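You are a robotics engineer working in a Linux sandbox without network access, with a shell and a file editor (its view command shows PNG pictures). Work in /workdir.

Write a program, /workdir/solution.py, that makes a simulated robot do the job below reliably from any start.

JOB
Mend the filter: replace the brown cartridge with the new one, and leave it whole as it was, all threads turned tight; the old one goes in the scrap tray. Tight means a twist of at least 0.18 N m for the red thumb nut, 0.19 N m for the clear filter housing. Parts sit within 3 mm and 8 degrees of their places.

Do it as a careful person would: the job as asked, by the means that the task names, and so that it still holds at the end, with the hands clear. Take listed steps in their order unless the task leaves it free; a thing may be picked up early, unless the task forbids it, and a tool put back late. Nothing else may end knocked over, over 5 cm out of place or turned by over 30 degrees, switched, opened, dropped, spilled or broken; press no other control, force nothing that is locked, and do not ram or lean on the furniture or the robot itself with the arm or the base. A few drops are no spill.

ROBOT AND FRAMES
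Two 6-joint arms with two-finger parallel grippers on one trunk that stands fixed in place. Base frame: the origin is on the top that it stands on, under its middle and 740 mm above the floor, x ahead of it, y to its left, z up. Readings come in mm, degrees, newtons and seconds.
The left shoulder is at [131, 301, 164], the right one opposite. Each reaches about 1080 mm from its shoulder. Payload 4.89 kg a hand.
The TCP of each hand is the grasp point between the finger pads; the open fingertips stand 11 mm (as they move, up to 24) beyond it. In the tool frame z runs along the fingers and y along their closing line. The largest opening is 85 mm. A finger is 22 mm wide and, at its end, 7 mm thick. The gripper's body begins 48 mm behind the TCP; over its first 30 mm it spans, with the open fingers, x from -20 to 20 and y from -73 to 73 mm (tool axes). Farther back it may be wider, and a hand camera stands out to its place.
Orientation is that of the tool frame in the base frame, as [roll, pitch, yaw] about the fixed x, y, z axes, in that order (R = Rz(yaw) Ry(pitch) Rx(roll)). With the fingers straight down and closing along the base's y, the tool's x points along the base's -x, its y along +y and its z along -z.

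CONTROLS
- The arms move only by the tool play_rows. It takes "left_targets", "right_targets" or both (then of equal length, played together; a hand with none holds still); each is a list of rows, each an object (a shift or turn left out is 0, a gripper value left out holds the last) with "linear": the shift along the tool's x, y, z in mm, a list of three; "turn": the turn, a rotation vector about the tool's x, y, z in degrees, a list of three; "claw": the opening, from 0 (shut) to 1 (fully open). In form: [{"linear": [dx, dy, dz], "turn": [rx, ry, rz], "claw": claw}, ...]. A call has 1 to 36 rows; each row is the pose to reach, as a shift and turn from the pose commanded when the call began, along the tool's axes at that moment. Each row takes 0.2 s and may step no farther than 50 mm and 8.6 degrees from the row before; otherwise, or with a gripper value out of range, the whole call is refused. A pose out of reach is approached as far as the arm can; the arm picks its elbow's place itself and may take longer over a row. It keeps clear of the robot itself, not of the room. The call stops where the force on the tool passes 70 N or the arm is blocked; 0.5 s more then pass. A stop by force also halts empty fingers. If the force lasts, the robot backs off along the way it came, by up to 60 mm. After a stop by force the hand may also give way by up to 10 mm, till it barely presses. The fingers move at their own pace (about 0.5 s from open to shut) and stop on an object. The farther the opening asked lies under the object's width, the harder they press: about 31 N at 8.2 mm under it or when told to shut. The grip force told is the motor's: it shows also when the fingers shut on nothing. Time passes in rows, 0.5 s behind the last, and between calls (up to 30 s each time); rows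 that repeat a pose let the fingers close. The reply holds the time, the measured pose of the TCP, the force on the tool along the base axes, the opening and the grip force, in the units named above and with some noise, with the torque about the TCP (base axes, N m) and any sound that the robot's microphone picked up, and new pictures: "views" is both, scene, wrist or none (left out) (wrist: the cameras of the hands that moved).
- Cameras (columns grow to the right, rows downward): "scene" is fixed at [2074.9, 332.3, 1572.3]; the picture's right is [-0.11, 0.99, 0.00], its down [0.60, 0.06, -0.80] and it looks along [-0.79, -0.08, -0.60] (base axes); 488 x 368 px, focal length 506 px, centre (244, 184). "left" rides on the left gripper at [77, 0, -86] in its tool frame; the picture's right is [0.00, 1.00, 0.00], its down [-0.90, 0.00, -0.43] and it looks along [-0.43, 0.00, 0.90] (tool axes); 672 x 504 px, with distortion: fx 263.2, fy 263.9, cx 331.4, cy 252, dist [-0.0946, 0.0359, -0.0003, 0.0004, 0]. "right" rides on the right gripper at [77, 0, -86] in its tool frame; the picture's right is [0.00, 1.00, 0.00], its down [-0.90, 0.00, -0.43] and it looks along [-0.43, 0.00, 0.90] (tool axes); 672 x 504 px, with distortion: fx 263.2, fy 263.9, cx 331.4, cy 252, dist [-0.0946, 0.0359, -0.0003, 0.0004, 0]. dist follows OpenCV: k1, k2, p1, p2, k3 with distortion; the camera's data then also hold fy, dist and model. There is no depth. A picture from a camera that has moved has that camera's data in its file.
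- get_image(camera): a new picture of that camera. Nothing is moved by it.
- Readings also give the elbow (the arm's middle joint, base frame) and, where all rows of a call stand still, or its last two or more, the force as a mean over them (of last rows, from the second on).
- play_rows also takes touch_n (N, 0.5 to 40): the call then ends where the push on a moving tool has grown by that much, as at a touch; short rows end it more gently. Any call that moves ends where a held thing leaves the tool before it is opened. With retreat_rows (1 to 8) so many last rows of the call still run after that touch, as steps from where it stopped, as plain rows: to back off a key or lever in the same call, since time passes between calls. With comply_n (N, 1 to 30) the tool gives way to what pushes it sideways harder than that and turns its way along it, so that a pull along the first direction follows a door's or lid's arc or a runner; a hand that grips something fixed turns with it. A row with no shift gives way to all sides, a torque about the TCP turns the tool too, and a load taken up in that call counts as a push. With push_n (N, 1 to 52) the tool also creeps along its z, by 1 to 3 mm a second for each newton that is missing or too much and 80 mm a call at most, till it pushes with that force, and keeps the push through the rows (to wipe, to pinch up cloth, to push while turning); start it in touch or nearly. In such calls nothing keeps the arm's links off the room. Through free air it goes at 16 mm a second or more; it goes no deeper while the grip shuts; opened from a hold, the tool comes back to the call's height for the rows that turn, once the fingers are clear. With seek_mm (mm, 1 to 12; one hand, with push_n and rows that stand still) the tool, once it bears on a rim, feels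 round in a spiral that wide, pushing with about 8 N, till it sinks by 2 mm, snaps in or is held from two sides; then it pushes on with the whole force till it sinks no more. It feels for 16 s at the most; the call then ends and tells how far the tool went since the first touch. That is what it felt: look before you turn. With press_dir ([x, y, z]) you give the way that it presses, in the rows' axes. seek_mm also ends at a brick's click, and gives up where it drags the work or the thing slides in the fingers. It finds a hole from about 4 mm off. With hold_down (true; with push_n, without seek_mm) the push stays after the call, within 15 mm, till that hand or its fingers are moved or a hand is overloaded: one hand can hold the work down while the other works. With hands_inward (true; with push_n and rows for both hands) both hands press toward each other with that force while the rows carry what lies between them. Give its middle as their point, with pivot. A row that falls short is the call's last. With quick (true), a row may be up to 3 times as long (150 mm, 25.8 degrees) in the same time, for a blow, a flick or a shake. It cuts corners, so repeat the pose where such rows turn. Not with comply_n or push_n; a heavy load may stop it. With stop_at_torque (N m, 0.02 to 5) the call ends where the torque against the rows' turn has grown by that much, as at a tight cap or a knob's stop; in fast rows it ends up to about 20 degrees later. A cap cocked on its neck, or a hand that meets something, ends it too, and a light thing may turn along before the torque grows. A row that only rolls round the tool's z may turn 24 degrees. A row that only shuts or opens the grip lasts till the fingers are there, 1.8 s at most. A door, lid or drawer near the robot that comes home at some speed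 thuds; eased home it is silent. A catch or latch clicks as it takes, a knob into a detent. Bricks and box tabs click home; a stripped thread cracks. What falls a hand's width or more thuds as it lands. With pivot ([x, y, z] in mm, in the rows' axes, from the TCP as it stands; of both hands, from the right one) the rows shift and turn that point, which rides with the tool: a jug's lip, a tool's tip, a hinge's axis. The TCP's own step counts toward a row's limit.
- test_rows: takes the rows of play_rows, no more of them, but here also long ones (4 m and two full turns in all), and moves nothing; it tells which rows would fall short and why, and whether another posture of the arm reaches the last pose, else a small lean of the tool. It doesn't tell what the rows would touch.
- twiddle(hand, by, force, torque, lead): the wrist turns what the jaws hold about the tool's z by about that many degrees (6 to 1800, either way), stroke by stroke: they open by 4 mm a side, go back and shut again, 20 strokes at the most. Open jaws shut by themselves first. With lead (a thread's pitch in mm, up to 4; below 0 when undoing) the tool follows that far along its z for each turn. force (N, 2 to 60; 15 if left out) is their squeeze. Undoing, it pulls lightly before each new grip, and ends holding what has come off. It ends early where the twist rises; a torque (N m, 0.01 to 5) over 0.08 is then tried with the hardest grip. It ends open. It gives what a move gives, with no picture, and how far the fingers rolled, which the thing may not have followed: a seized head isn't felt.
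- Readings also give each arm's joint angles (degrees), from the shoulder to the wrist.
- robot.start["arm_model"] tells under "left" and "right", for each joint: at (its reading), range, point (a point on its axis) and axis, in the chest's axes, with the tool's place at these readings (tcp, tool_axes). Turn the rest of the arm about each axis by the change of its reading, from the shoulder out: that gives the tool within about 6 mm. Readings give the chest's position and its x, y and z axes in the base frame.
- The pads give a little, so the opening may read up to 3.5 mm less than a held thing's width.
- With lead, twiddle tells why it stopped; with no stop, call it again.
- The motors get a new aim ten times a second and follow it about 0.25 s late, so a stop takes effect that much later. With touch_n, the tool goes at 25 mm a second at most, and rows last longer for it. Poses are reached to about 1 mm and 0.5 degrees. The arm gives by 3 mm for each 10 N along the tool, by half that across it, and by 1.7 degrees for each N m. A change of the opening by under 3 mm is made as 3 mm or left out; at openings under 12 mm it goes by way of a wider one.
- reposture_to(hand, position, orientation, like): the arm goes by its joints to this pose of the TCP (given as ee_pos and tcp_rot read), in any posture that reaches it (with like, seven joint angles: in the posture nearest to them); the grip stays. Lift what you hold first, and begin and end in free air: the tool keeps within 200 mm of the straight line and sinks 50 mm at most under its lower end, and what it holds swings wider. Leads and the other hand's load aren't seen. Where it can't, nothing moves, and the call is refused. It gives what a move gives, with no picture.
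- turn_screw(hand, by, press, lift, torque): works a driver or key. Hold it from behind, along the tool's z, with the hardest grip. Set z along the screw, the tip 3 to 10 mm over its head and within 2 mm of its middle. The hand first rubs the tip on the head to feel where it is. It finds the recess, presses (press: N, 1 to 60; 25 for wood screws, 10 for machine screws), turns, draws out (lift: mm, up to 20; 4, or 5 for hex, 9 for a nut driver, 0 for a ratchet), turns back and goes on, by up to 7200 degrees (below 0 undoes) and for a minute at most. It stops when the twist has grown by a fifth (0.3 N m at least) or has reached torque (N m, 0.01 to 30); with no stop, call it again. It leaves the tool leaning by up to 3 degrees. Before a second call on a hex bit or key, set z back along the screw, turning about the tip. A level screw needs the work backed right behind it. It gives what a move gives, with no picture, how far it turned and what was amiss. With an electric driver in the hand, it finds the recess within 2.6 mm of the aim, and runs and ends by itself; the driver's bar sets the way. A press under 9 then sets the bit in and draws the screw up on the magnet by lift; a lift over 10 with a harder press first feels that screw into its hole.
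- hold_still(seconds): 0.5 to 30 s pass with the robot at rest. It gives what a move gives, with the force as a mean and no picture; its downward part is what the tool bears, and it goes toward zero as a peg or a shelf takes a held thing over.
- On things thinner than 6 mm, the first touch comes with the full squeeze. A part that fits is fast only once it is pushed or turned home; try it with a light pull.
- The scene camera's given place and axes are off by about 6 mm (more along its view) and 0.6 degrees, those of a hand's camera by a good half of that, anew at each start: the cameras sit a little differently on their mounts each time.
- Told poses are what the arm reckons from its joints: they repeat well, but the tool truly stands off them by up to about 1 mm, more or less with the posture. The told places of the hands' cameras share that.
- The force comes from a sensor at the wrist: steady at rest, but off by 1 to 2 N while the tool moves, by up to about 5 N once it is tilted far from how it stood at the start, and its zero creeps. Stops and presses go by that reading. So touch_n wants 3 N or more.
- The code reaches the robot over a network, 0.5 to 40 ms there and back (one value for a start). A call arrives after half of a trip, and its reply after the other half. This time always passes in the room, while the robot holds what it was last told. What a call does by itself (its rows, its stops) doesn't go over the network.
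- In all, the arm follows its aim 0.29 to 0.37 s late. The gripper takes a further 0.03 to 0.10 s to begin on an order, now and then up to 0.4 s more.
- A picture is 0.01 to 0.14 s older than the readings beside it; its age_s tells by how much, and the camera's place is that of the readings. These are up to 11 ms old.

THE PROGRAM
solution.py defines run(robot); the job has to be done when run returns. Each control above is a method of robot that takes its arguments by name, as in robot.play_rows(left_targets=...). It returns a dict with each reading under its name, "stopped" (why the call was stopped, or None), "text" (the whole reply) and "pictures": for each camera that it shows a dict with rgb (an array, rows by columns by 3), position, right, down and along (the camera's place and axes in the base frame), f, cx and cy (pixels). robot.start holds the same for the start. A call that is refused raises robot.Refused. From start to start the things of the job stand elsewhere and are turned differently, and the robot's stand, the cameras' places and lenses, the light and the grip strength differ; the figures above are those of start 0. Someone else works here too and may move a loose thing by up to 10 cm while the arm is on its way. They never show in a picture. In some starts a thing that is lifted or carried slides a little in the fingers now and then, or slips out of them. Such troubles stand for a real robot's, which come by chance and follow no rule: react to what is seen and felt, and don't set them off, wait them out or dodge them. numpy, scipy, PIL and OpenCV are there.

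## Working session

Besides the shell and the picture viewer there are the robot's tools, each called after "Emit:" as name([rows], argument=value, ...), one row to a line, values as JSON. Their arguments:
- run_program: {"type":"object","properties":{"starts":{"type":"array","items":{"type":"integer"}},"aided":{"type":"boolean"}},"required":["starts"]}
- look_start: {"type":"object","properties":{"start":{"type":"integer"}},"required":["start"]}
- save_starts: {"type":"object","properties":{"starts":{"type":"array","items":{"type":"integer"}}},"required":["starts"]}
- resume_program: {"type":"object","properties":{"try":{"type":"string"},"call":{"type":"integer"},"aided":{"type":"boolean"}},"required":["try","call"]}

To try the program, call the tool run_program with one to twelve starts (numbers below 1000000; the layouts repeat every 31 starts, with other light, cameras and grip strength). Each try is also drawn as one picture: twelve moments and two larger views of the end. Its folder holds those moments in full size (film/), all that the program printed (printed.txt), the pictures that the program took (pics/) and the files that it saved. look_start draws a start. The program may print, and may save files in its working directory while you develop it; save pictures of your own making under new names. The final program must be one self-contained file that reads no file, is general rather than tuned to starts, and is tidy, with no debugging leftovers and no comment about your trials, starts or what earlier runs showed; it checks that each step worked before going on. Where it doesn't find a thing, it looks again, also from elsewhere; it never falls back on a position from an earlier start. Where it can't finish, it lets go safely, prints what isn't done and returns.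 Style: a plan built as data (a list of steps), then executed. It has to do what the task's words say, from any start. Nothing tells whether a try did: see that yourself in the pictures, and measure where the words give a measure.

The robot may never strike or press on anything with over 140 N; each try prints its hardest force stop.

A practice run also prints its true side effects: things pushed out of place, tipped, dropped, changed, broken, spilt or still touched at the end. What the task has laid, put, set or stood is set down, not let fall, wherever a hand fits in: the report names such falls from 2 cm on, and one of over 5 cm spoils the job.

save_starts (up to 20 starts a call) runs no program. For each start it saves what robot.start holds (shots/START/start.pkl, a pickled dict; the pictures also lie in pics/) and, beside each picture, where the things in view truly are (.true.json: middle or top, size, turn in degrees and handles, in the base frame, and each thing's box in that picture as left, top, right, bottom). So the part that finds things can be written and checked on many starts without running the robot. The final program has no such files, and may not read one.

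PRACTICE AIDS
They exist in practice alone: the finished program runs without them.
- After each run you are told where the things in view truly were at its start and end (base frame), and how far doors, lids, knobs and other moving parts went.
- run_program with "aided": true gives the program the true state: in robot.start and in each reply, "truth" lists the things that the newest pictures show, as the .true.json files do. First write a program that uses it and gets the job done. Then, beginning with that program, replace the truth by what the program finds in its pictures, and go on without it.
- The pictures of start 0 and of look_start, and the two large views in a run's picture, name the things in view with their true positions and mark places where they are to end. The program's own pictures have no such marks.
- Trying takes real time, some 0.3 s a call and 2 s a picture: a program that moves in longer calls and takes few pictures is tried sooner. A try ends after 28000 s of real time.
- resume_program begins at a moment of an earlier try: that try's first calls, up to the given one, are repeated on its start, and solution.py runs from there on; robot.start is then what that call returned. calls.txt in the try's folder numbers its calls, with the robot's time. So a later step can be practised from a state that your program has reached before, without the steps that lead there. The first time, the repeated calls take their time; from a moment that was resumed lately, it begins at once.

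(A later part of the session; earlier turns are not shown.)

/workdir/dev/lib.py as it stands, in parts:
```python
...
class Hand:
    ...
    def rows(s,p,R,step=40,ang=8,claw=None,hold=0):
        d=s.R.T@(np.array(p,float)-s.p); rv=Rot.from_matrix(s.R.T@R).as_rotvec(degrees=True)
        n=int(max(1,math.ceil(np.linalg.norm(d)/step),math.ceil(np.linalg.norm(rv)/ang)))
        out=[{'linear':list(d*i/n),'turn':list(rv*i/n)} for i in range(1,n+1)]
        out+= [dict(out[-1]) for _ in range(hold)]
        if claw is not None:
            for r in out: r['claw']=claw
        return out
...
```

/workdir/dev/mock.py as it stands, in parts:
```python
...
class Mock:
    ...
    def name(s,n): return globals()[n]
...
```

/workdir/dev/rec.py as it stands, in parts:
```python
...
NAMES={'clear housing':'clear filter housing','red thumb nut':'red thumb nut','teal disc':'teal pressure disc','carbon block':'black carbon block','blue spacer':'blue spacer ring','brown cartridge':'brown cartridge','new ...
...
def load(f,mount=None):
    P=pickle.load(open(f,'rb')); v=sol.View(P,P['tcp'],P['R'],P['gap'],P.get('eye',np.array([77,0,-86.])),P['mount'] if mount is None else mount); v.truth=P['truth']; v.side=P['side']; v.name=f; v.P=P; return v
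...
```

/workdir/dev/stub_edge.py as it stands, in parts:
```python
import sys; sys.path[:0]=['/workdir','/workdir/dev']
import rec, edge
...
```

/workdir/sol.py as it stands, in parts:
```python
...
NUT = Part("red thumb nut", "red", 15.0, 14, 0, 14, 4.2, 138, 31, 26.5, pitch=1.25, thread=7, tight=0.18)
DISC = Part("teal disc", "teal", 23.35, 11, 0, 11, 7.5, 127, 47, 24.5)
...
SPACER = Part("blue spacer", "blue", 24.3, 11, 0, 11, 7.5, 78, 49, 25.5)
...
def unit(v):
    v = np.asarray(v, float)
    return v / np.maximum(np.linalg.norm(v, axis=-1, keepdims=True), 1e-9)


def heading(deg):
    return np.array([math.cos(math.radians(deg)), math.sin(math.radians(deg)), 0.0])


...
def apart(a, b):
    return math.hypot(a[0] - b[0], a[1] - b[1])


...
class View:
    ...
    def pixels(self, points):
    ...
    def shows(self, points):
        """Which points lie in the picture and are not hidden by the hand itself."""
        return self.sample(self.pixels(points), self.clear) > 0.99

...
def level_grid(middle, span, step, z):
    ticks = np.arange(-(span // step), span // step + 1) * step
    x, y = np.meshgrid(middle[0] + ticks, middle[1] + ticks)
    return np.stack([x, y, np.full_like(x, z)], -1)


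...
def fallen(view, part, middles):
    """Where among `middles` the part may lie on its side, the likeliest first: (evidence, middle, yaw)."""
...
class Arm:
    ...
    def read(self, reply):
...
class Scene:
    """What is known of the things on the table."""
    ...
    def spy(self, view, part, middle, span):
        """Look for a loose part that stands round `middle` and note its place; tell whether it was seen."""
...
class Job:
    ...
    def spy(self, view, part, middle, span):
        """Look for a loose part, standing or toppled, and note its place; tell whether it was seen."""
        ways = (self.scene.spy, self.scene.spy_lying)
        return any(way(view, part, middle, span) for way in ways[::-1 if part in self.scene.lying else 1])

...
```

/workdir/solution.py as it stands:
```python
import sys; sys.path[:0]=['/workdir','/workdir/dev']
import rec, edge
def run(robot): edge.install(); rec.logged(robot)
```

Emit:
run_program(starts=[0,101,345], aided=true)

```text
start 0: the program ran to its end; ended at 1580 s after 714 calls; force stops 0; side effects: none; picture: runs/034_start0/film.png
truly, at the start (base frame, mm): new cartridge middle [192.0, -47.0, 20.0], turned 134.0 degrees; black carbon block middle [191.0, 92.0, 108.0], turned 45.0 degrees; teal pressure disc middle [191.0, 92.0, 132.0], turned 45.0 degrees; clear filter housing middle [191.0, 92.0, 107.0], turned 45.0 degrees; brown cartridge middle [191.0, 92.0, 58.0], turned 45.0 degrees; filter scrap top [338.0, 280.0, 4.0], turned 9.0 degrees
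truly, at the end (base frame, mm): new cartridge middle [191.0, 92.0, 58.0], turned 114.0 degrees; blue spacer ring middle [191.0, 92.0, 83.0], turned -152.0 degrees; black carbon block middle [191.0, 92.0, 108.0], turned 145.0 degrees; teal pressure disc middle [191.0, 92.0, 132.0], turned -35.0 degrees; clear filter housing middle [191.0, 92.0, 107.0], turned -132.0 degrees; brown cartridge middle [338.0, 279.0, 24.0], turned 55.0 degrees; filter scrap top [338.0, 280.0, 4.0], turned 9.0 degrees
Done: take the hand away

start 101: the program ran to its end; ended at 1440 s after 653 calls; force stops 0; side effects: none; picture: runs/034_start101/film.png
truly, at the start (base frame, mm): new cartridge middle [315.0, 107.0, 20.0], turned -12.0 degrees; blue spacer ring middle [230.0, 100.0, 83.0], turned -90.0 degrees; black carbon block middle [230.0, 100.0, 108.0], turned -90.0 degrees; teal pressure disc middle [230.0, 100.0, 132.0], turned -90.0 degrees; clear filter housing middle [230.0, 100.0, 107.0], turned -90.0 degrees; brown cartridge middle [230.0, 100.0, 58.0], turned -90.0 degrees; filter scrap top [130.0, -233.0, 4.0], turned -89.0 degrees; leaflet middle [523.0, 174.0, 133.0], turned -111.0 degrees
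truly, at the end (base frame, mm): new cartridge middle [231.0, 100.0, 58.0], turned 79.0 degrees; blue spacer ring middle [231.0, 100.0, 83.0], turned 43.0 degrees; black carbon block middle [230.0, 99.0, 108.0], turned -48.0 degrees; teal pressure disc middle [230.0, 100.0, 132.0], turned -99.0 degrees; clear filter housing middle [230.0, 100.0, 107.0], turned 95.0 degrees; brown cartridge middle [130.0, -233.0, 24.0], turned -160.0 degrees; filter scrap top [130.0, -233.0, 4.0], turned -89.0 degrees
Trouble: the left arm was held up on its way.
Done: take the hand away

start 345: the program ran to its end; ended at 1672 s after 782 calls; force stops 0; side effects: none; picture: runs/034_start345/film.png
truly, at the start (base frame, mm): blue spacer ring middle [230.0, 0.0, 83.0], turned -90.0 degrees; black carbon block middle [230.0, 0.0, 108.0], turned -90.0 degrees; teal pressure disc middle [230.0, 0.0, 132.0], turned -90.0 degrees; clear filter housing middle [230.0, 0.0, 107.0], turned -90.0 degrees; brown cartridge middle [230.0, 0.0, 58.0], turned -90.0 degrees; leaflet middle [478.0, 237.0, 133.0], turned -85.0 degrees
truly, at the end (base frame, mm): new cartridge middle [230.0, -1.0, 58.0], turned -150.0 degrees; black carbon block middle [230.0, 0.0, 108.0], turned -140.0 degrees; teal pressure disc middle [231.0, -1.0, 133.0], turned -9.0 degrees; red thumb nut middle [431.0, -80.0, 7.0], turned -176.0 degrees; clear filter housing middle [108.0, 139.0, 81.0], turned 90.0 degrees; brown cartridge middle [127.0, -223.0, 24.0], turned 159.0 degrees; leaflet middle [478.0, 237.0, 133.0], turned -85.0 degrees; scrap tray middle [133.0, -225.0, 18.0], turned -108.0 degrees
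Trouble: the red thumb nut doesn't stay in its place.
. t816 [429.6 -80.3  94.5 130.    0. ] at [429.5 -80.   94.5] gap 36.8 SLIP stopped in row 4 (left hand): the held thing left the 
Trouble: what the hand held slipped out of it.
. t910 [229.6 199.7 205.3 150.    0. ] at [229.6 199.2 205.1] gap 10.0 SLIP stopped in row 9 (left hand): the held thing left the 
Trouble: what the hand held slipped out of it.
Trouble: the hand has no room to pick up the toppled blue spacer.
Trouble: the fingers did not close on the blue spacer.
Trouble: the red thumb nut does not go onto the rod.
Not done: screw the nut on tight; screw the housing on tight; take the hand away.
```

```bash
cd /workdir && cp keep/sol_v5.py solution.py; for s in 0 101; do echo "=== $s"; grep -nE "EDGE|Trouble|over_lying|spy_lying|spy |^Done|lower|fallen" runs/034_start$s/log.txt | cut -c1-190 | sed -n '/unscrew the housing/,$p' | head -75; done
```

```text
=== 0
78:Done: unscrew the housing and set it aside
84:Done: measure the nut
147:    lower [290.9  11.7   0. ] 45 4 8 -> True 
150:    spy v27 nut True [290.6  11.5   0. ]  TRUE (array([291.,  12.,   0.]), 0)
151:    EDGE red thumb nut 6.25362721001383 45 [290.6  -7.7  26.8 270.  -45. ]
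189:Trouble: stood on edge on purpose.
193:    spy v43 nut False [290.6  11.5   0. ]  TRUE (array([295.,  11.,   8.]), 90)
194:      fallen 0.85 [296.2  10.9  15. ] 90; 0.39 [294.2  13.9  15. ] 70; 0.31 [297.2  13.9  15. ] 110;
195:    spy_lying v43 nut True [296.2  10.9   0. ] 90.0 TRUE (array([295.,  11.,   8.]), 90)
197:      fallen 0.84 [295.2  12.9  15. ] 85; 0.59 [295.2   3.9  15. ] 42; 0.49 [293.2   9.9  15. ] 115;
198:    spy_lying v44 nut True [295.2  12.9   0. ] 85.0 TRUE (array([295.,  11.,   8.]), 90)
199:    over_lying [296.2  10.9   0. ] grip 14 w 31 tilt 45 r 15 [296.1  -8.1  96.9 270.  -45.1] -> [293.5  -6.3  26.8 265.  -45. ]
209:    lower [290.9 -48.3   0. ] 45 4 8 -> True 
212:    spy v46 nut True [290.3 -48.2   0. ]  TRUE (array([291., -48.,   0.]), 0)
215:    spy v47 nut True [291.  -48.1   0. ]  TRUE (array([291., -48.,   0.]), 0)
228:    lower [110.9 191.7   0. ] 45 4 8 -> True 
231:    spy v49 nut True [110.8 191.7   0. ]  TRUE (array([111., 192.,   0.]), 0)
232:Done: unscrew the nut and set it aside
248:    lower [290.9  11.7   0. ] 45 4 8 -> True 
251:    spy v51 disc True [290.8  11.5   0. ]  TRUE (array([291. ,  12. ,   0.5]), 0)
252:    EDGE teal disc 7.17036225743071 45 [290.8  -7.7  31.1 270.  -45. ]
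291:Trouble: stood on edge on purpose.
295:    spy v67 disc False [290.8  11.5   0. ]  TRUE (array([295. ,  13. ,  17.5]), 90)
296:      fallen 0.82 [294.8  12.4  23.4] 90; 0.34 [291.8  17.4  23.4] 115; 0.34 [296.8  14.4  23.4] 70;
297:    spy_lying v67 disc True [294.8  12.4   0. ] 90.0 TRUE (array([295. ,  13. ,  17.5]), 90)
299:      fallen 0.81 [294.8  13.4  23.4] 90; 0.66 [293.8  10.4  23.4] 68; 0.65 [295.8  12.4  23.4] 110;
300:    spy_lying v68 disc True [294.8  13.4   0. ] 90.0 TRUE (array([295. ,  13. ,  17.5]), 90)
301:    over_lying [294.8  12.4   0. ] grip 17 w 47 tilt 45 r 23 [294.7  -6.6 101.4 270.1 -45. ] -> [294.8  -5.8  31.1 270.  -45. ]
311:    lower [290.9 -48.3   0. ] 45 4 8 -> True 
314:    spy v70 disc True [290.9 -48.5   0. ]  TRUE (array([291. , -48. ,   0.5]), 0)
317:    spy v71 disc True [291.1 -48.1   0. ]  TRUE (array([291. , -48. ,   0.5]), 0)
328:    lower [ 110.9 -128.3    0. ] 45 4 8 -> True 
331:    spy v73 disc True [ 111.2 -128.2    0. ]  TRUE (array([ 111. , -128. ,    0.5]), 0)
332:Done: set the disc aside
348:    lower [290.9  11.7   0. ] 45 4 8 -> True 
351:    spy v75 block True [291.1  11.3   0. ]  TRUE (array([291.,  12.,   0.]), 0)
352:Done: set the carbon block aside
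366:    lower [290.9 -88.3   0. ] 45 4 8 -> True 
369:    spy v77 spacer True [290.7 -87.5   0. ]  TRUE (array([291. , -88. ,   0.5]), 0)
370:    EDGE blue spacer 16.354693652687914 45 [271.7 -87.5  32.1 180.  -45. ]
403:Trouble: stood on edge on purpose.
407:    spy v92 spacer False [290.7 -87.5   0. ]  TRUE (array([291. , -86. ,  19.5]), 90)
408:      fallen 0.84 [292.  -86.4  24.3] 180; 0.84 [292.  -86.4  24.3] 0; 0.37 [287.  -79.4  24.3] 158;
409:    spy_lying v92 spacer True [292.  -86.4   0. ] 180.0 TRUE (array([291. , -86. ,  19.5]), 90)
411:      fallen 0.67 [290.  -86.4  24.3] 18; 0.65 [291.  -86.4  24.3] 162; 0.48 [293.  -87.4  24.3] 40;
412:    spy_lying v93 spacer True [290.  -86.4   0. ] 17.5 TRUE (array([291. , -86. ,  19.5]), 90)
413:    over_lying [292.  -86.4   0. ] grip 17 w 49 tilt 45 r 24 [310.8 -86.4 102.  360.  -45.1] -> None
415:      fallen 0.86 [290.  -86.4  24.3] 0; 0.85 [290.  -86.4  24.3] 180;
416:    spy_lying v94 spacer True [290.  -86.4   0. ] 0.0 TRUE (array([291. , -86. ,  19.5]), 90)
417:    over_lying [290.  -86.4   0. ] grip 17 w 49 tilt -45 r 24 [308.  -80.6 102.3 197.5  45. ] -> None
419:      fallen 0.72 [289.  -86.4  24.3] 10; 0.63 [290.  -86.4  24.3] 168; 0.50 [297.  -85.4  24.3] 30;
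420:    spy_lying v95 spacer True [289.  -86.4   0. ] 10.0 TRUE (array([291. , -86. ,  19.5]), 90)
421:    over_lying [290.  -86.4   0. ] grip 17 w 49 tilt 45 r 24 [309.1 -86.4 102.1 359.9 -45. ] -> None
423:      fallen 0.88 [290.  -86.4  24.3] 0; 0.87 [290.  -86.4  24.3] 180; 0.26 [296.  -72.4  24.3] 158;
424:    spy_lying v96 spacer True [290.  -86.4   0. ] 0.0 TRUE (array([291. , -86. ,  19.5]), 90)
425:    over_lying [289.  -86.4   0. ] grip 17 w 49 tilt -45 r 24 [307.7 -83.1 102.  190.   45. ] -> [309.  -86.4  32.1 180.   45. ]
435:    lower [ 210.9 -148.3    0. ] 45 4 8 -> True 
438:    spy v98 spacer True [ 209.9 -147.6    0. ]  TRUE (array([ 211. , -148. ,   70.5]), 180)
441:    spy v99 spacer True [ 210.6 -147.8    0. ]  TRUE (array([ 211. , -148. ,   70.5]), 180)
452:    lower [390.9  -8.3   0. ] 45 4 8 -> True 
455:    spy v101 spacer True [390.7  -8.2   0. ]  TRUE (array([391. ,  -8. ,   0.5]), 180)
456:Done: set the spacer aside
470:    lower [337.8 278.6   4. ] 45 4 8 -> True 
474:    spy v103 brown True [338.  278.3   4. ]  TRUE (array([338., 279.,   4.]), 0)
475:Done: put the brown cartridge in the scrap tray
480:    spy v104 new True [192.4 -46.7   0. ]  TRUE (array([192., -47.,   0.]), 0)
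492:    lower [190.9  91.7  38. ] 120.00 6 12.00 -> True 
497:Done: put the new cartridge on
500:    spy v107 spacer True [390.4  -8.2   0. ]  TRUE (array([391. ,  -8. ,   0.5]), 180)
512:    lower [190.9  91.7  78. ] 80.00 6 12.00 -> True 
517:Done: put the spacer back
521:    spy v110 block True [291.  11.   0.]  TRUE (array([291.,  12.,   0.]), 0)
533:    lower [190.9  91.7  89. ] 69.00 6 12.00 -> True 
538:Done: put the carbon block back
542:    spy v113 disc True [ 111.1 -128.2    0. ]  TRUE (array([ 111. , -128. ,    0.5]), 0)
=== 101
76:Done: unscrew the housing and set it aside
82:Done: measure the nut
150:    lower [110.2 140.1   0. ] 45 4 8 -> True 
153:    spy v27 nut True [110.  140.3   0. ]  TRUE (array([109., 140.,   0.]), 0)
154:    EDGE red thumb nut 4.022548094856761 45 [ 91.4 135.3  26.8 195.  -45. ]
185:Trouble: stood on edge on purpose.
189:    spy v39 nut False [110.  140.3   0. ]  TRUE (array([110., 138.,   8.]), 90)
190:      fallen 0.84 [111.9 137.2  15. ] 15; 0.49 [112.9 138.2  15. ] 180;
191:    spy_lying v39 nut True [111.9 137.2   0. ] 15.0 TRUE (array([110., 138.,   8.]), 90)
193:      fallen 0.84 [111.9 138.2  15. ] 20; 0.69 [111.9 138.2  15. ] 180; 0.50 [101.9 136.2  15. ] 148;
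194:    spy_lying v40 nut True [111.9 138.2   0. ] 20.0 TRUE (array([110., 138.,   8.]), 90)
195:    over_lying [111.9 137.2   0. ] grip 14 w 31 tilt 45 r 15 [ 93.3 132.3  96.6 195.  -45. ] -> [ 93.8 131.6  26.8 200.  -45. ]
207:    lower [ 270.2 -119.9    0. ] 45 4 8 -> True 
210:    spy v42 nut True [ 270.8 -119.9    0. ]  TRUE (array([ 271., -120.,    0.]), 0)
214:    spy v43 nut True [ 271.2 -120.3    0. ]  TRUE (array([ 271., -120.,    0.]), 0)
226:    lower [170.2 -59.9   0. ] 45 4 8 -> True 
230:    spy v45 nut True [170.6 -59.8   0. ]  TRUE (array([170., -60.,   0.]), 0)
231:Done: unscrew the nut and set it aside
245:    lower [ 90.2 120.1   0. ] 45 4 8 -> True 
248:    spy v47 disc True [ 90.4 120.1   0. ]  TRUE (array([ 90. , 121. ,   0.5]), 0)
249:    EDGE teal disc -5.3275531462890715 -45 [109.  125.   31.1 195.   45. ]
288:Trouble: stood on edge on purpose.
292:    spy v60 disc False [ 90.4 120.1   0. ]  TRUE (array([ 93. , 109. ,  18.5]), 90)
293:      fallen 0.82 [ 94.1 108.5  23.4] 15;
294:    spy_lying v60 disc True [ 94.1 108.5   0. ] 15.0 TRUE (array([ 93. , 109. ,  18.5]), 90)
296:      fallen 0.85 [ 93.1 107.5  23.4] 12; 0.23 [97.1 90.5 23.4] 10; 0.20 [ 89.1 106.5  23.4] 180;
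297:    spy_lying v61 disc True [ 93.1 107.5   0. ] 12.5 TRUE (array([ 93. , 109. ,  18.5]), 90)
298:    over_lying [ 94.1 108.5   0. ] grip 23 w 11 tilt 0 r 24 [ 94.3 108.6 107.5 105.   -0. ] -> [ 93.1 107.5  37.4 102.5   0. ]
311:    lower [ 270.2 -119.9    0. ] 45 4 8 -> True 
315:    spy v63 disc False [ 270.3 -119.9    0. ]  TRUE (array([ 270. , -120. ,   18.5]), 90)
316:      fallen 0.84 [ 270.2 -119.9   23.4] 40; 0.30 [ 286.2 -131.9   23.4] 55; 0.24 [ 256.2 -102.9   23.4] 40;
317:    spy_lying v63 disc True [ 270.2 -119.9    0. ] 40.0 TRUE (array([ 270. , -120. ,   18.5]), 90)
320:      fallen 0.82 [ 270.2 -118.9   23.4] 40;
321:    spy_lying v64 disc True [ 270.2 -118.9    0. ] 40.0 TRUE (array([ 270. , -120. ,   18.5]), 90)
322:    over_lying [ 270.2 -119.9    0. ] grip 17 w 47 tilt -45 r 23 [ 255.3 -132.3  101.1   39.8   45. ] -> [ 255.5 -131.3   31.1   40.    45. ]
333:    lower [350.2 -99.9   0. ] 45 4 8 -> True 
336:    spy v66 disc True [350.4 -99.1   0. ]  TRUE (array([ 350. , -100. ,    0.5]), 180)
339:    spy v67 disc True [350.3 -99.7   0. ]  TRUE (array([ 350. , -100. ,    0.5]), 180)
352:    lower [ 30.2 140.1   0. ] 45 4 8 -> True 
355:    spy v69 disc True [ 30.7 139.4   0. ]  TRUE (array([ 30. , 140. ,   0.5]), 180)
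356:Done: set the disc aside
371:    lower [ 270.2 -119.9    0. ] 45 4 8 -> True 
375:    spy v71 block True [ 270.3 -119.     0. ]  TRUE (array([ 270., -119.,    0.]), 0)
376:Done: set the carbon block aside
392:    lower [370.2 -99.9   0. ] 45 4 8 -> True 
395:    spy v73 spacer True [ 370.2 -100.1    0. ]  TRUE (array([ 369. , -100. ,    0.5]), 0)
396:    EDGE blue spacer -11.463340744264546 -45 [ 388.5 -105.1   32.1  525.    45. ]
399:Trouble: the left arm was held up on its way.
403:    spy v74 spacer True [ 370.3 -100.     0. ]  TRUE (array([ 369. , -100. ,    0.5]), 0)
406:    spy v75 spacer True [ 370.2 -100.     0. ]  TRUE (array([ 369. , -100. ,    0.5]), 0)
419:    lower [110.2 140.1   0. ] 45 4 8 -> True 
422:    spy v77 spacer True [110.7 139.9   0. ]  TRUE (array([110. , 140. ,   0.5]), 0)
423:Done: set the spacer aside
439:    lower [ 130.3 -232.9    4. ] 45 4 8 -> True 
443:    spy v79 brown True [ 130.2 -233.     4. ]  TRUE (array([ 130., -233.,    4.]), 0)
444:Done: put the brown cartridge in the scrap tray
449:    spy v80 new True [314.8 107.1   0. ]  TRUE (array([315., 107.,   0.]), 0)
461:    lower [230.2 100.1  38. ] 120.00 6 12.00 -> True 
466:Done: put the new cartridge on
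470:    spy v83 spacer True [110.7 139.8   0. ]  TRUE (array([110. , 140. ,   0.5]), 0)
482:    lower [230.2 100.1  78. ] 80.00 6 12.00 -> True 
487:Done: put the spacer back
491:    spy v86 block True [ 270.1 -119.7    0. ]  TRUE (array([ 270., -119.,    0.]), 0)
503:    lower [230.2 100.1  89. ] 69.00 6 12.00 -> True 
508:Done: put the carbon block back
512:    spy v89 disc True [ 30.8 139.6   0. ]  TRUE (array([ 30. , 140. ,   0.5]), 180)
524:    lower [230.2 100.1 127. ] 31.00 6 4.00 -> True 
529:Done: put the disc back
534:    spy v92 nut True [170.6 -59.9   0. ]  TRUE (array([170., -60.,   0.]), 0)
546:    lower [230.2 100.1 145. ] 13.00 6 3.00 -> True 
609:Done: screw the nut on tight
612:    spy v95 housing True [310.6 260.6   0. ]  TRUE (array([310. , 260. ,   0.5]), 0)
624:    lower [230.2 100.1  32. ] 126.00 6 3.00 -> True 
653:Done: screw the housing on tight
655:Done: take the hand away
```

```bash
cd /workdir && grep -nE "EDGE|Trouble|over_lying|spy_lying|spy |^Done|lower|fallen|rough|SOUND" runs/034_start345/log.txt | cut -c1-190 | sed -n '/unscrew the housing/,$p' | head -170
```

```text
76:Done: unscrew the housing and set it aside
82:Done: measure the nut
147:    rough v26 nut shift [-0.7 -0.   0.7] agree 0.66 foot [369.2 -60.8  71.3] TRUE (array([370., -61.,  71.]), 0)
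150:    lower [369.6 -60.3   0. ] 45 4 8 -> True 
153:    spy v27 nut True [370.2 -60.5   0. ]  TRUE (array([371., -60.,   0.]), 0)
154:    EDGE red thumb nut 12.207559103865377 45 [365.2 -41.9  26.8 105.  -45. ]
190:Trouble: stood on edge on purpose.
194:    spy v41 nut False [370.2 -60.5   0. ]  TRUE (array([374., -61.,   8.]), 90)
195:      fallen 0.81 [373.9 -61.   15. ] 105; 0.35 [372.9 -60.   15. ] 80;
196:    spy_lying v41 nut True [373.9 -61.    0. ] 105.0 TRUE (array([374., -61.,   8.]), 90)
198:      fallen 0.80 [372.9 -61.   15. ] 128; 0.71 [371.9 -62.   15. ] 70; 0.53 [372.9 -61.   15. ] 150;
199:    spy_lying v42 nut True [372.9 -61.    0. ] 127.5 TRUE (array([374., -61.,   8.]), 90)
200:    over_lying [373.9 -61.    0. ] grip 14 w 31 tilt 45 r 15 [378.9 -80.1  96.8 284.9 -45. ] -> None
202:      fallen 0.83 [373.9 -62.   15. ] 100; 0.49 [374.9 -63.   15. ] 120; 0.31 [373.9 -63.   15. ] 80;
203:    spy_lying v43 nut True [373.9 -62.    0. ] 100.0 TRUE (array([374., -61.,   8.]), 90)
204:    over_lying [372.9 -61.    0. ] grip 14 w 31 tilt -45 r 15 [384.7 -76.4  96.5 127.5  45. ] -> None
206:      fallen 0.81 [372.9 -60.   15. ] 122; 0.78 [372.9 -60.   15. ] 75; 0.57 [372.9 -61.   15. ] 150;
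207:    spy_lying v44 nut True [372.9 -60.    0. ] 122.5 TRUE (array([374., -61.,   8.]), 90)
208:    over_lying [373.9 -62.    0. ] grip 14 w 31 tilt 45 r 15 [377.3 -81.   96.9 280.  -44.9] -> None
210:      fallen 0.88 [372.9 -61.   15. ] 105; 0.35 [375.9 -63.   15. ] 130; 0.31 [373.9 -63.   15. ] 80;
211:    spy_lying v45 nut True [372.9 -61.    0. ] 105.0 TRUE (array([374., -61.,   8.]), 90)
212:    over_lying [372.9 -60.    0. ] grip 14 w 31 tilt -45 r 15 [383.2 -76.3  96.9 122.5  44.9] -> None
214:      fallen 0.78 [372.9 -61.   15. ] 128; 0.77 [372.9 -61.   15. ] 82; 0.63 [372.9 -62.   15. ] 60;
215:    spy_lying v46 nut True [372.9 -61.    0. ] 127.5 TRUE (array([374., -61.,   8.]), 90)
216:    over_lying [372.9 -61.    0. ] grip 14 w 31 tilt 45 r 15 [377.7 -79.7  96.6 285.  -45. ] -> None
217:Trouble: the red thumb nut doesn't stay in its place.
221:      fallen 0.79 [373.3 -60.1  15. ] 105; 0.34 [376.3 -64.1  15. ] 130; 0.32 [375.3 -63.1  15. ] 80;
222:    spy_lying v47 nut True [373.3 -60.1   0. ] 105.0 TRUE (array([374., -61.,   8.]), 90)
224:      fallen 0.88 [373.3 -61.1  15. ] 105; 0.37 [374.3 -63.1  15. ] 132; 0.35 [380.3 -63.1  15. ] 80;
225:    spy_lying v48 nut True [373.3 -61.1   0. ] 105.0 TRUE (array([374., -61.,   8.]), 90)
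226:    over_lying [373.3 -60.1   0. ] grip 14 w 31 tilt -45 r 15 [378.4 -78.9  96.6 105.   45.1] -> [378.3 -79.7  26.8 105.   45. ]
238:    lower [229.6 159.7   0. ] 45 4 8 -> True 
241:    spy v50 nut True [229.  158.6   0. ]  TRUE (array([229., 160.,  71.]), 180)
244:    spy v51 nut True [229.5 159.4   0. ]  TRUE (array([229., 160.,  71.]), 180)
252:    rough v52 nut shift [ 0.1  0.3 -0.3] agree 0.59 foot [289.7 160.6  69.6] TRUE (array([290., 161.,  70.]), 180)
255:    lower [289.6 159.7   0. ] 45 4 8 -> True 
258:    spy v53 nut True [289.6 159.7   0. ]  TRUE (array([290., 160.,   0.]), 180)
259:Done: unscrew the nut and set it aside
270:    rough v54 disc shift [-0.1  0.2 -0.1] agree 0.54 foot [369.8 -59.6  69.6] TRUE (array([371. , -59. ,  70.5]), 0)
273:    lower [369.6 -60.3   0. ] 45 4 8 -> True 
276:    spy v55 disc True [369.6 -60.5   0. ]  TRUE (array([371. , -60. ,   0.5]), 0)
277:    EDGE teal disc 10.371298137819027 -45 [364.6 -41.9  31.1 285.   45. ]
314:Trouble: stood on edge on purpose.
318:    spy v68 disc False [369.6 -60.5   0. ]  TRUE (array([367. , -62. ,  17.5]), 90)
319:      fallen 0.77 [366.2 -62.8  23.4] 105; 0.51 [365.2 -67.8  23.4] 80;
320:    spy_lying v68 disc True [366.2 -62.8   0. ] 105.0 TRUE (array([367. , -62. ,  17.5]), 90)
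323:      fallen 0.82 [365.2 -61.8  23.4] 95; 0.79 [367.2 -62.8  23.4] 128; 0.49 [367.2 -58.8  23.4] 70;
324:    spy_lying v69 disc True [365.2 -61.8   0. ] 95.0 TRUE (array([367. , -62. ,  17.5]), 90)
325:    over_lying [366.2 -62.8   0. ] grip 17 w 47 tilt 45 r 23 [371.2 -81.1 101.1 285.  -45. ] -> [366.9 -80.9  31.1 275.  -45. ]
338:    lower [ 389.6 -120.3    0. ] 45 4 8 -> True 
341:    spy v71 disc True [ 388.7 -121.2    0. ]  TRUE (array([ 389. , -121. ,    0.5]), 180)
344:    spy v72 disc True [ 389.  -121.1    0. ]  TRUE (array([ 389. , -121. ,    0.5]), 180)
351:Trouble: what the hand held slipped out of it.
355:    spy v73 disc True [423.2 -87.4   0. ]  TRUE (array([424. , -87. ,   0.5]), 180)
358:    spy v74 disc True [423.2 -86.5   0. ]  TRUE (array([424. , -87. ,   0.5]), 180)
366:    rough v75 disc shift [ 0.3 -0.  -0.3] agree 0.62 foot [ 370.  -180.7   69.3] TRUE (array([ 370. , -180. ,   69.5]), 180)
369:    lower [ 369.6 -180.3    0. ] 45 4 8 -> True 
372:    spy v76 disc True [ 369.1 -180.5    0. ]  TRUE (array([ 370. , -180. ,    0.5]), 180)
373:Done: set the disc aside
386:    rough v77 block shift [-0.9  0.  -3. ] agree 0.57 foot [369.  -60.3  67.2] TRUE (array([370., -60.,  69.]), 0)
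389:    lower [369.6 -60.3   0. ] 45 4 8 -> True 
392:    spy v78 block True [370.1 -60.6   0. ]  TRUE (array([371., -60.,   0.]), 0)
393:Done: set the carbon block aside
403:      SOUND 909.9 t: 909.9 left_ee_pos: [229.6, 199.2, 205.1] left_tcp_rot: [-179.7, 0.1, 150.1] left_wrist_force: [-0.3, -0.7, -0.2] lef
405:Trouble: what the hand held slipped out of it.
409:    spy v79 spacer False [229.6 199.1   0. ]  TRUE (array([151. , 176. ,  19.5]), 90)
410:      fallen 0.52 [149.7 176.9  24.3] 165; 0.30 [81.7 78.9 24.3] -8; 0.29 [55.7 99.9 24.3] 105;
411:    spy_lying v79 spacer False [229.6 199.1   0. ]  TRUE (array([151. , 176. ,  19.5]), 90)
413:    spy v80 spacer False [229.6 199.1   0. ]  TRUE (array([151. , 176. ,  19.5]), 90)
414:      fallen 0.63 [150.2 177.5  24.3] 168; 0.61 [150.2 176.5  24.3] -10; 0.30 [ 47.2 134.5  24.3] 25;
415:    spy_lying v80 spacer True [150.2 177.5   0. ] 167.5 TRUE (array([151. , 176. ,  19.5]), 90)
420:      fallen 0.82 [150.2 176.5  24.3] 165; 0.70 [150.2 176.5  24.3] -10; 0.41 [42.2 87.5 24.3] 35;
421:    spy_lying v81 spacer True [150.2 176.5   0. ] 165.0 TRUE (array([151. , 176. ,  19.5]), 90)
422:    over_lying [150.2 177.5   0. ] grip 17 w 49 tilt -45 r 24 [168.7 173.5 102.  167.5  45. ] -> None
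423:Trouble: the hand has no room to pick up the toppled blue spacer.
431:      fallen 0.79 [151.2 176.8  24.3] 162; 0.70 [150.2 176.8  24.3] -10; 0.41 [145.2 182.8  24.3] 140;
432:    spy_lying v82 spacer True [151.2 176.8   0. ] 162.5 TRUE (array([151. , 176. ,  19.5]), 90)
438:      fallen 0.78 [150.2 176.8  24.3] 168; 0.40 [39.2 99.8 24.3] 38; 0.39 [ 34.2 108.8  24.3] 172;
439:    spy_lying v83 spacer True [150.2 176.8   0. ] 167.5 TRUE (array([151. , 176. ,  19.5]), 90)
440:    over_lying [151.2 176.8   0. ] grip 17 w 49 tilt -45 r 24 [169.5 171.  102.1 162.5  45. ] -> [168.7 172.7  32.1 167.5  45. ]
456:    lower [ 269.6 -240.3    0. ] 45 4 8 -> True 
460:    spy v85 spacer True [ 271.2 -240.1    0. ]  TRUE (array([ 271. , -240. ,   69.5]), 179)
461:    EDGE blue spacer 18.423148756491848 45 [ 252.8 -235.2   32.1  165.   -45. ]
508:Trouble: stood on edge on purpose.
513:    spy v100 spacer False [ 271.2 -240.1    0. ]  TRUE (array([ 274. , -240. ,   19.5]), 90)
514:      fallen 0.84 [ 273.8 -239.8   24.3] 168; 0.80 [ 273.8 -238.8   24.3] -10;
515:    spy_lying v100 spacer True [ 273.8 -239.8    0. ] 167.5 TRUE (array([ 274. , -240. ,   19.5]), 90)
518:      fallen 0.87 [ 270.8 -239.8   24.3] 168; 0.84 [ 270.8 -239.8   24.3] -10; 0.60 [ 269.8 -239.8   24.3] 140;
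519:    spy_lying v101 spacer True [ 270.8 -239.8    0. ] 167.5 TRUE (array([ 274. , -240. ,   19.5]), 90)
520:    over_lying [ 273.8 -239.8    0. ] grip 17 w 49 tilt 45 r 24 [ 292.4 -244.1  102.3  -12.6  -44.9] -> [ 289.3 -243.9   32.1  -12.5  -45. ]
532:    lower [289.6 259.7   0. ] 45 4 8 -> True 
535:    spy v103 spacer True [289.4 259.7   0. ]  TRUE (array([290. , 260. ,   0.5]), 0)
538:    spy v104 spacer True [290.1 259.9   0. ]  TRUE (array([290. , 260. ,   0.5]), 0)
546:    rough v105 spacer shift [-0.5 -0.2 -0.6] agree 0.60 foot [328.8 219.3  68.6] TRUE (array([329. , 220. ,  69.5]), 0)
549:    lower [329.6 219.7   0. ] 45 4 8 -> True 
552:    spy v106 spacer True [330.  219.9   0. ]  TRUE (array([330. , 220. ,   0.5]), 0)
553:Done: set the spacer aside
563:    rough v107 brown shift [-0.7 -0.  -3.1] agree 0.42 foot [ 124.9 -222.8   70.4] TRUE (array([ 126., -223.,   74.]), 1)
567:    lower [ 125.6 -222.4    4. ] 45 4 8 -> True 
571:    spy v108 brown True [ 126.8 -222.6    4. ]  TRUE (array([ 127., -223.,    4.]), 0)
572:Done: put the brown cartridge in the scrap tray
577:    spy v109 new True [176.1 291.    0. ]  TRUE (array([176., 291.,   0.]), 0)
586:    rough v110 new shift [ 0.   0.5 -3.6] agree 0.45 foot [229.7   0.7 176.3] TRUE (array([230.,   0., 180.]), 0)
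589:    lower [229.6  -0.3  38. ] 120.00 6 12.00 -> True 
591:    rough v111 new shift [ 0.2 -0.3  0.4] agree 0.57 foot [229.8  -0.6  38.4] TRUE (array([230.,  -1.,  38.]), 0)
594:Done: put the new cartridge on
597:    spy v112 spacer True [330.2 220.2   0. ]  TRUE (array([330. , 220. ,   0.5]), 0)
601:Trouble: the fingers did not close on the blue spacer.
606:    spy v113 spacer True [344.2 131.4   0. ]  TRUE (array([345. , 131. ,   0.5]), 0)
609:    spy v114 spacer True [345.1 131.    0. ]  TRUE (array([345. , 131. ,   0.5]), 0)
618:    rough v115 spacer shift [-0.3  0.6 -0. ] agree 0.57 foot [229.7   0.4 179.8] TRUE (array([230. ,   0. , 179.5]), 0)
621:    lower [229.6  -0.3  78. ] 80.00 6 12.00 -> True 
623:    rough v116 spacer shift [-0.2 -0.8  0.1] agree 0.83 foot [229.4  -1.1  78.1] TRUE (array([230. ,  -1. ,  78.5]), 0)
626:Done: put the spacer back
630:    spy v117 block True [370.2 -60.3   0. ]  TRUE (array([371., -60.,   0.]), 0)
639:    rough v118 block shift [ 0.1 -1.5 -3.3] agree 0.54 foot [229.3  -1.7 177. ] TRUE (array([230.,   0., 180.]), 1)
642:    lower [229.6  -0.3  89. ] 69.00 6 12.00 -> True 
644:    rough v119 block shift [0.6 1.1 0.7] agree 0.59 foot [230.1   0.8  89.7] TRUE (array([230.,   0.,  89.]), 0)
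647:Done: put the carbon block back
651:    spy v120 disc True [ 368.8 -180.9    0. ]  TRUE (array([ 370. , -180. ,    0.5]), 180)
660:    rough v121 disc shift [ 0.   0.1 -0.4] agree 0.57 foot [229.9  -0.2 180.1] TRUE (array([230. ,   0. , 180.5]), 180)
663:    lower [229.6  -0.3 127. ] 31.00 6 4.00 -> True 
665:    rough v122 disc shift [0.5 0.1 0.5] agree 0.85 foot [230.   -0.2 127.5] TRUE (array([230. ,  -1. , 127.5]), 180)
668:Done: put the disc back
672:    spy v123 nut True [290.  159.8   0. ]  TRUE (array([290., 160.,   0.]), 180)
681:    rough v124 nut shift [-0.2  0.5 -0.8] agree 0.68 foot [229.8  -0.1 179.3] TRUE (array([230.,   0., 180.]), 180)
684:    rough v125 nut shift [ 0.1  0.8 -0.7] agree 0.61 foot [230.4  -0.3 137.9] TRUE (array([231.,   0., 138.]), 180)
685:    lower [229.6  -0.3 145. ] 13.00 6 3.00 -> False 
686:Trouble: the red thumb nut does not go onto the rod.
692:    rough v126 nut shift [ 0.2 -0.2 -0.7] agree 0.59 foot [369.  -59.8  69.9] TRUE (array([370., -60.,  70.]), 180)
695:    lower [369.6 -60.3   0. ] 45 4 8 -> True 
698:    spy v127 nut True [370.  -60.4   0. ]  TRUE (array([371., -60.,   0.]), 180)
701:    spy v128 nut True [370.2 -60.6   0. ]  TRUE (array([371., -60.,   0.]), 180)
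710:    rough v129 nut shift [-0.4 -0.  -1.1] agree 0.67 foot [229.2  -0.1 179.2] TRUE (array([230.,   0., 180.]), 180)
713:    rough v130 nut shift [ 0.3  0.1 -0.4] agree 0.65 foot [230.1  -0.5 137.9] TRUE (array([231.,  -1., 138.]), 180)
714:    lower [229.6  -0.3 145. ] 13.00 6 3.00 -> False 
715:Trouble: the red thumb nut does not go onto the rod.
721:    rough v131 nut shift [-0.3 -0.4 -0.8] agree 0.64 foot [289.2 158.9  69.8] TRUE (array([290., 159.,  70.]), 180)
724:    lower [289.6 159.7   0. ] 45 4 8 -> True 
727:    spy v132 nut True [290.  159.9   0. ]  TRUE (array([290., 159.,  70.]), 180)
730:    spy v133 nut True [290.3 159.8   0. ]  TRUE (array([290., 159.,  70.]), 180)
739:    rough v134 nut shift [-0.7 -0.6  3. ] agree 0.62 foot [228.5  -0.7 182.7] TRUE (array([229.,   0., 184.]), 180)
742:    rough v135 nut shift [-0.2  0.   4. ] agree 0.58 foot [230.2   0.2 138.5] TRUE (array([231.,   0., 138.]), 180)
743:    lower [229.6  -0.3 145. ] 13.00 6 3.00 -> False 
744:Trouble: the red thumb nut does not go onto the rod.
750:    rough v136 nut shift [-0.7 -0.8  2.7] agree 0.62 foot [229.6 159.1  68.4] TRUE (array([231., 160.,  70.]), 180)
753:    lower [229.6 159.7   0. ] 45 4 8 -> True 
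756:    spy v137 nut True [229.9 160.3   0. ]  TRUE (array([231., 160.,   0.]), 180)
759:    spy v138 nut True [230.3 160.1   0. ]  TRUE (array([231., 160.,   0.]), 180)
768:    rough v139 nut shift [-0.   0.5 -0.3] agree 0.65 foot [230.3  -0.  179.9] TRUE (array([230.,   0., 181.]), 180)
771:    rough v140 nut shift [-0.3  0.4  0.1] agree 0.62 foot [229.2  -0.8 137.8] TRUE (array([230.,   0., 138.]), 180)
772:    lower [229.6  -0.3 145. ] 13.00 6 3.00 -> False 
773:Trouble: the red thumb nut does not go onto the rod.
779:    rough v141 nut shift [ 0.  -0.1 -0.7] agree 0.65 foot [329.9 120.   68.9] TRUE (array([330., 120.,  70.]), 180)
782:    lower [329.6 119.7   0. ] 45 4 8 -> True 
785:    spy v142 nut True [329.4 120.1   0. ]  TRUE (array([330., 120.,   0.]), 180)
788:    spy v143 nut True [329.2 120.1   0. ]  TRUE (array([330., 120.,   0.]), 180)
797:    rough v144 nut shift [ 0.3 -0.  -0.6] agree 0.65 foot [229.4   0.3 179.1] TRUE (array([230.,   0., 180.]), 179)
800:    rough v145 nut shift [ 0.1 -0.  -0.4] agree 0.65 foot [229.5  -0.4 137.8] TRUE (array([230.,   0., 138.]), 180)
801:    lower [229.6  -0.3 145. ] 13.00 6 3.00 -> False 
802:Trouble: the red thumb nut does not go onto the rod.
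808:    rough v146 nut shift [ 0.3  0.5 -0.9] agree 0.64 foot [ 389.7 -120.    70.2] TRUE (array([ 390., -120.,   71.]), 180)
811:    lower [ 389.6 -120.3    0. ] 45 4 8 -> True 
814:    spy v147 nut True [ 390.  -120.8    0. ]  TRUE (array([ 391., -121.,    0.]), 180)
817:    spy v148 nut True [ 390.1 -120.7    0. ]  TRUE (array([ 391., -121.,    0.]), 180)
826:    rough v149 nut shift [ 0.   0.3 -1.1] agree 0.64 foot [230.2   0.  179.2] TRUE (array([231.,   0., 180.]), 180)
829:    rough v150 nut shift [ 0.3 -0.  -0.5] agree 0.62 foot [229.6  -1.1 138.2] TRUE (array([230.,  -1., 138.]), 180)
830:    lower [229.6  -0.3 145. ] 13.00 6 3.00 -> False 
831:Trouble: the red thumb nut does not go onto the rod.
838:    rough v151 nut shift [ 0.4  0.3 -1.1] agree 0.64 foot [429.9 -79.5  69.9] TRUE (array([430., -80.,  71.]), 180)
```

```bash
cd /workdir && export OMP_NUM_THREADS=1; cat > dev/crop.py <<'E'
"""crop a part (true place) from recorded views: crop.py out cols PART:file ..."""
import sys,glob; sys.path[:0]=['/workdir','/workdir/dev']
import rec, sol
from sol import *
tiles=[]; cols=int(sys.argv[2])
for a in sys.argv[3:]:
    n,f=a.split(':'); P=getattr(sol,n); f=glob.glob('runs/'+f+'*.pkl')[0]; v=rec.load(f)
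    t=[t for t in v.truth if t['name']==rec.NAMES[P.name]]
    if not t: continue
    t=t[0]; c=np.array(t['centre']); p=v.pixels(c[None])[0]; R=int(1.5*P.radius*263/np.linalg.norm(v.eye-c))
    im=cv2.getRectSubPix(v.rgb,(2*R,2*R),tuple(p.tolist())); im=cv2.resize(im,(300,300),interpolation=cv2.INTER_CUBIC)
    cv2.putText(im,'%s tilt %d'%(f[14:-4],t['tilt']),(4,16),0,.5,(255,255,0),1); tiles.append(im)
while len(tiles)%cols: tiles.append(0*tiles[0])
cv2.imwrite(sys.argv[1],cv2.cvtColor(np.vstack([np.hstack(tiles[i:i+cols]) for i in range(0,len(tiles),cols)]),cv2.COLOR_RGB2BGR))
E
R=034_start345; python3 dev/crop.py /tmp/c.png 4 NUT:$R/v026 NUT:$R/v027 NUT:$R/v052 NUT:$R/v053 DISC:$R/v054 DISC:$R/v055 DISC:$R/v075 DISC:$R/v076 SPACER:034_start0/v076 SPACER:034_start0/v077 SPACER:034_start0/v100 SPACER:034_start0/v101
```

```text
(no output)
```

View /tmp/c.png

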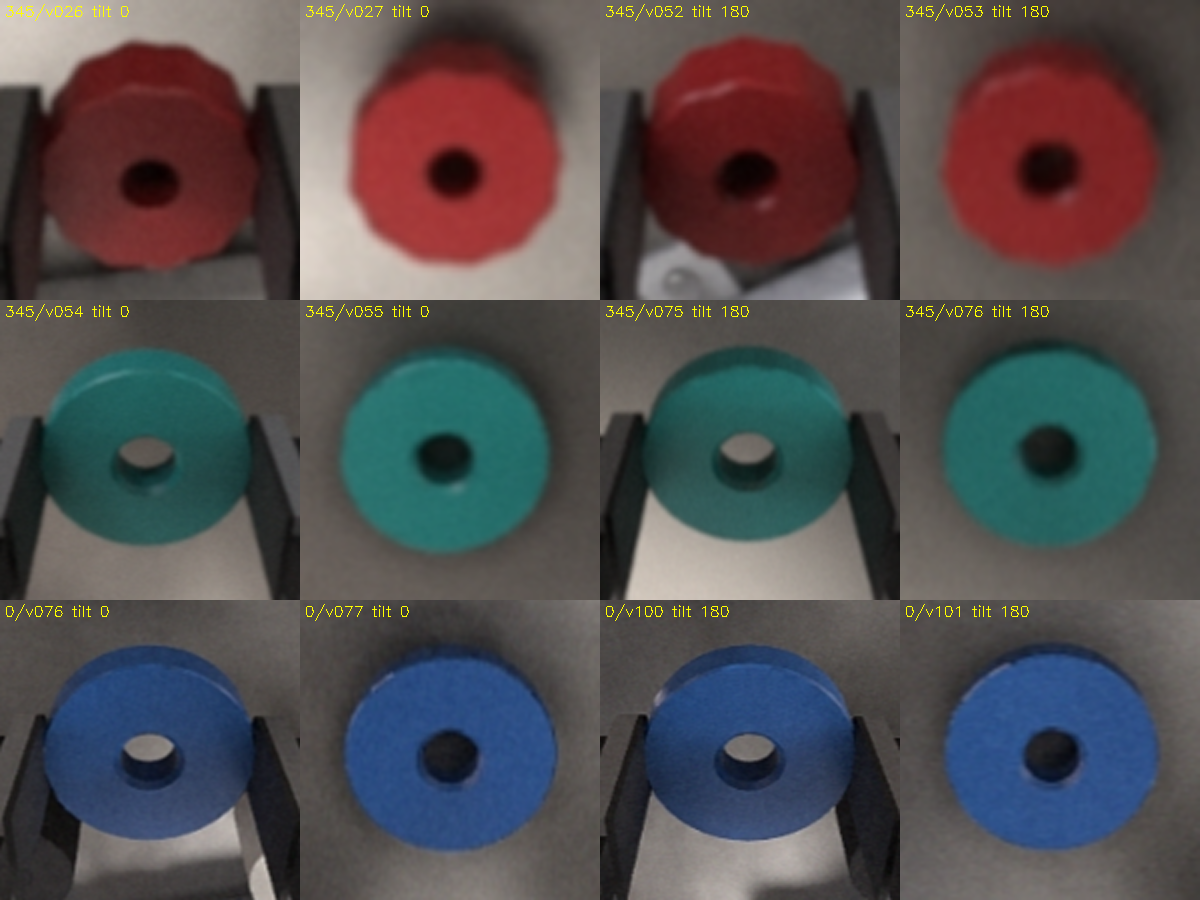

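```bash
cd /workdir && export OMP_NUM_THREADS=1
cat > dev/evedge.py <<'E'
"""score the on-edge detector: true views (runs/034 'e' + later) and flat ones"""
import sys,glob,re,pickle; sys.path[:0]=['/workdir','/workdir/dev']
import rec, sol
from sol import *
sys.path.append('/tmp')
if len(sys.argv)>1: exec(open(sys.argv[1]).read(),sol.__dict__)
N={'red':NUT,'teal':DISC,'blue':SPACER}; rows=[]; flat=[]
for run in sorted(glob.glob('runs/034_*')):
    edges=[(N[l.split()[1]],[float(x) for x in re.findall(r'-?[\d.]+',l[l.index('['):])]) for l in open(run+'/log.txt') if 'EDGE' in l and '[' in l]
    for f in sorted(glob.glob(run+'/v*.pkl')):
        P=pickle.load(open(f,'rb')); v=None
        for part,goal in edges:
            t=[t for t in P['truth'] or [] if t['name']==rec.NAMES[part.name]]
            if not t or P['load']==part.name: continue
            c=np.array(t[0]['centre']); on=80<t[0]['tilt']<100 and apart(c,goal)<35
            if apart(c,P['tcp'])>260 or not(on or (c[2]<9 and int(f.split('/v')[1][:3])%3==0)): continue
            v=v or rec.load(f)
            if not v.shows(c[None])[0]: continue
            g=level_grid(c+[1,1,0],36,3,part.radius).reshape(-1,3); r=sol.fallen(v,part,g); ray=unit(c-v.eye)
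            S=Scene(); S.axis=np.array([900,900,0.]); S.turn=0; st=S.spy(v,part,c,40)
            if on: rows.append((abs(ray@heading(goal[3])),f[14:-4],part.name[:4],r[0][0] if r else 0,(r[0][2]-goal[3]+90)%180-90 if r else 99,apart(r[0][1],c) if r else 99,st))
            else: flat.append((r[0][0] if r else 0,f[14:-4],part.name[:4],math.degrees(math.acos(-ray[2])),st))
for lo,hi in((0,.2),(.2,.4),(.4,.6),(.6,1)):
    R=[r for r in rows if lo<=r[0]<hi]; H=[r for r in R if r[3]>.6]
    print('along %.1f-%.1f n %d hit %d standing-false %d'%(lo,hi,len(R),len(H),sum(r[6] for r in R)),'yaw err',np.sort([abs(r[4]) for r in H])[::-1][:8].round(),'pos',np.sort([r[5] for r in H])[::-1][:5].round(1),'missed',[(r[1],r[2],round(r[3],2)) for r in R if r[3]<=.6][:6])
print('flat n',len(flat),'standing found',sum(r[4] for r in flat),'false lying',sum(r[0]>.6 for r in flat),'both wrong',sum(r[0]>.6 and not r[4] for r in flat),[(round(r[0],2),r[1],r[2],round(r[3])) for r in sorted(flat)[::-1][:8]])
E
time python3 dev/evedge.py
```

```text
along 0.0-0.2 n 77 hit 74 standing-false 0 yaw err [5. 2. 2. 2. 2. 2. 2. 2.] pos [3.  2.2 2.2 2.2 2.2] missed [('345/v060e', 'teal', np.float64(0.42)), ('345/v090e', 'blue', np.float64(0.53)), ('345/v091e', 'blue', np.float64(0.54))]
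along 0.2-0.4 n 27 hit 27 standing-false 2 yaw err [5. 2. 2. 2. 2. 0. 0. 0.] pos [3.2 2.2 2.2 2.2 2.2] missed []
along 0.4-0.6 n 9 hit 9 standing-false 3 yaw err [2. 2. 2. 2. 0. 0. 0. 0.] pos [2.2 2.  1.4 1.4 1. ] missed []
along 0.6-1.0 n 18 hit 18 standing-false 3 yaw err [28. 25. 18. 12. 10.  8.  8.  8.] pos [3. 3. 3. 2. 2.] missed []
flat n 46 standing found 43 false lying 25 both wrong 0 [(np.float64(0.91), '101/v084', 'teal', 41), (np.float64(0.9), '101/v051e', 'red ', 43), (np.float64(0.9), '101/v087', 'teal', 39), (np.float64(0.87), '0/v102', 'red ', 49), (np.float64(0.85), '101/v060', 'red ', 35), (np.float64(0.84), '101/v057e', 'red ', 35), (np.float64(0.83), '101/v090', 'red ', 35), (np.float64(0.81), '0/v063e', 'red ', 35)]
real	0m57.966s
user	0m53.988s
sys	0m4.220s
```

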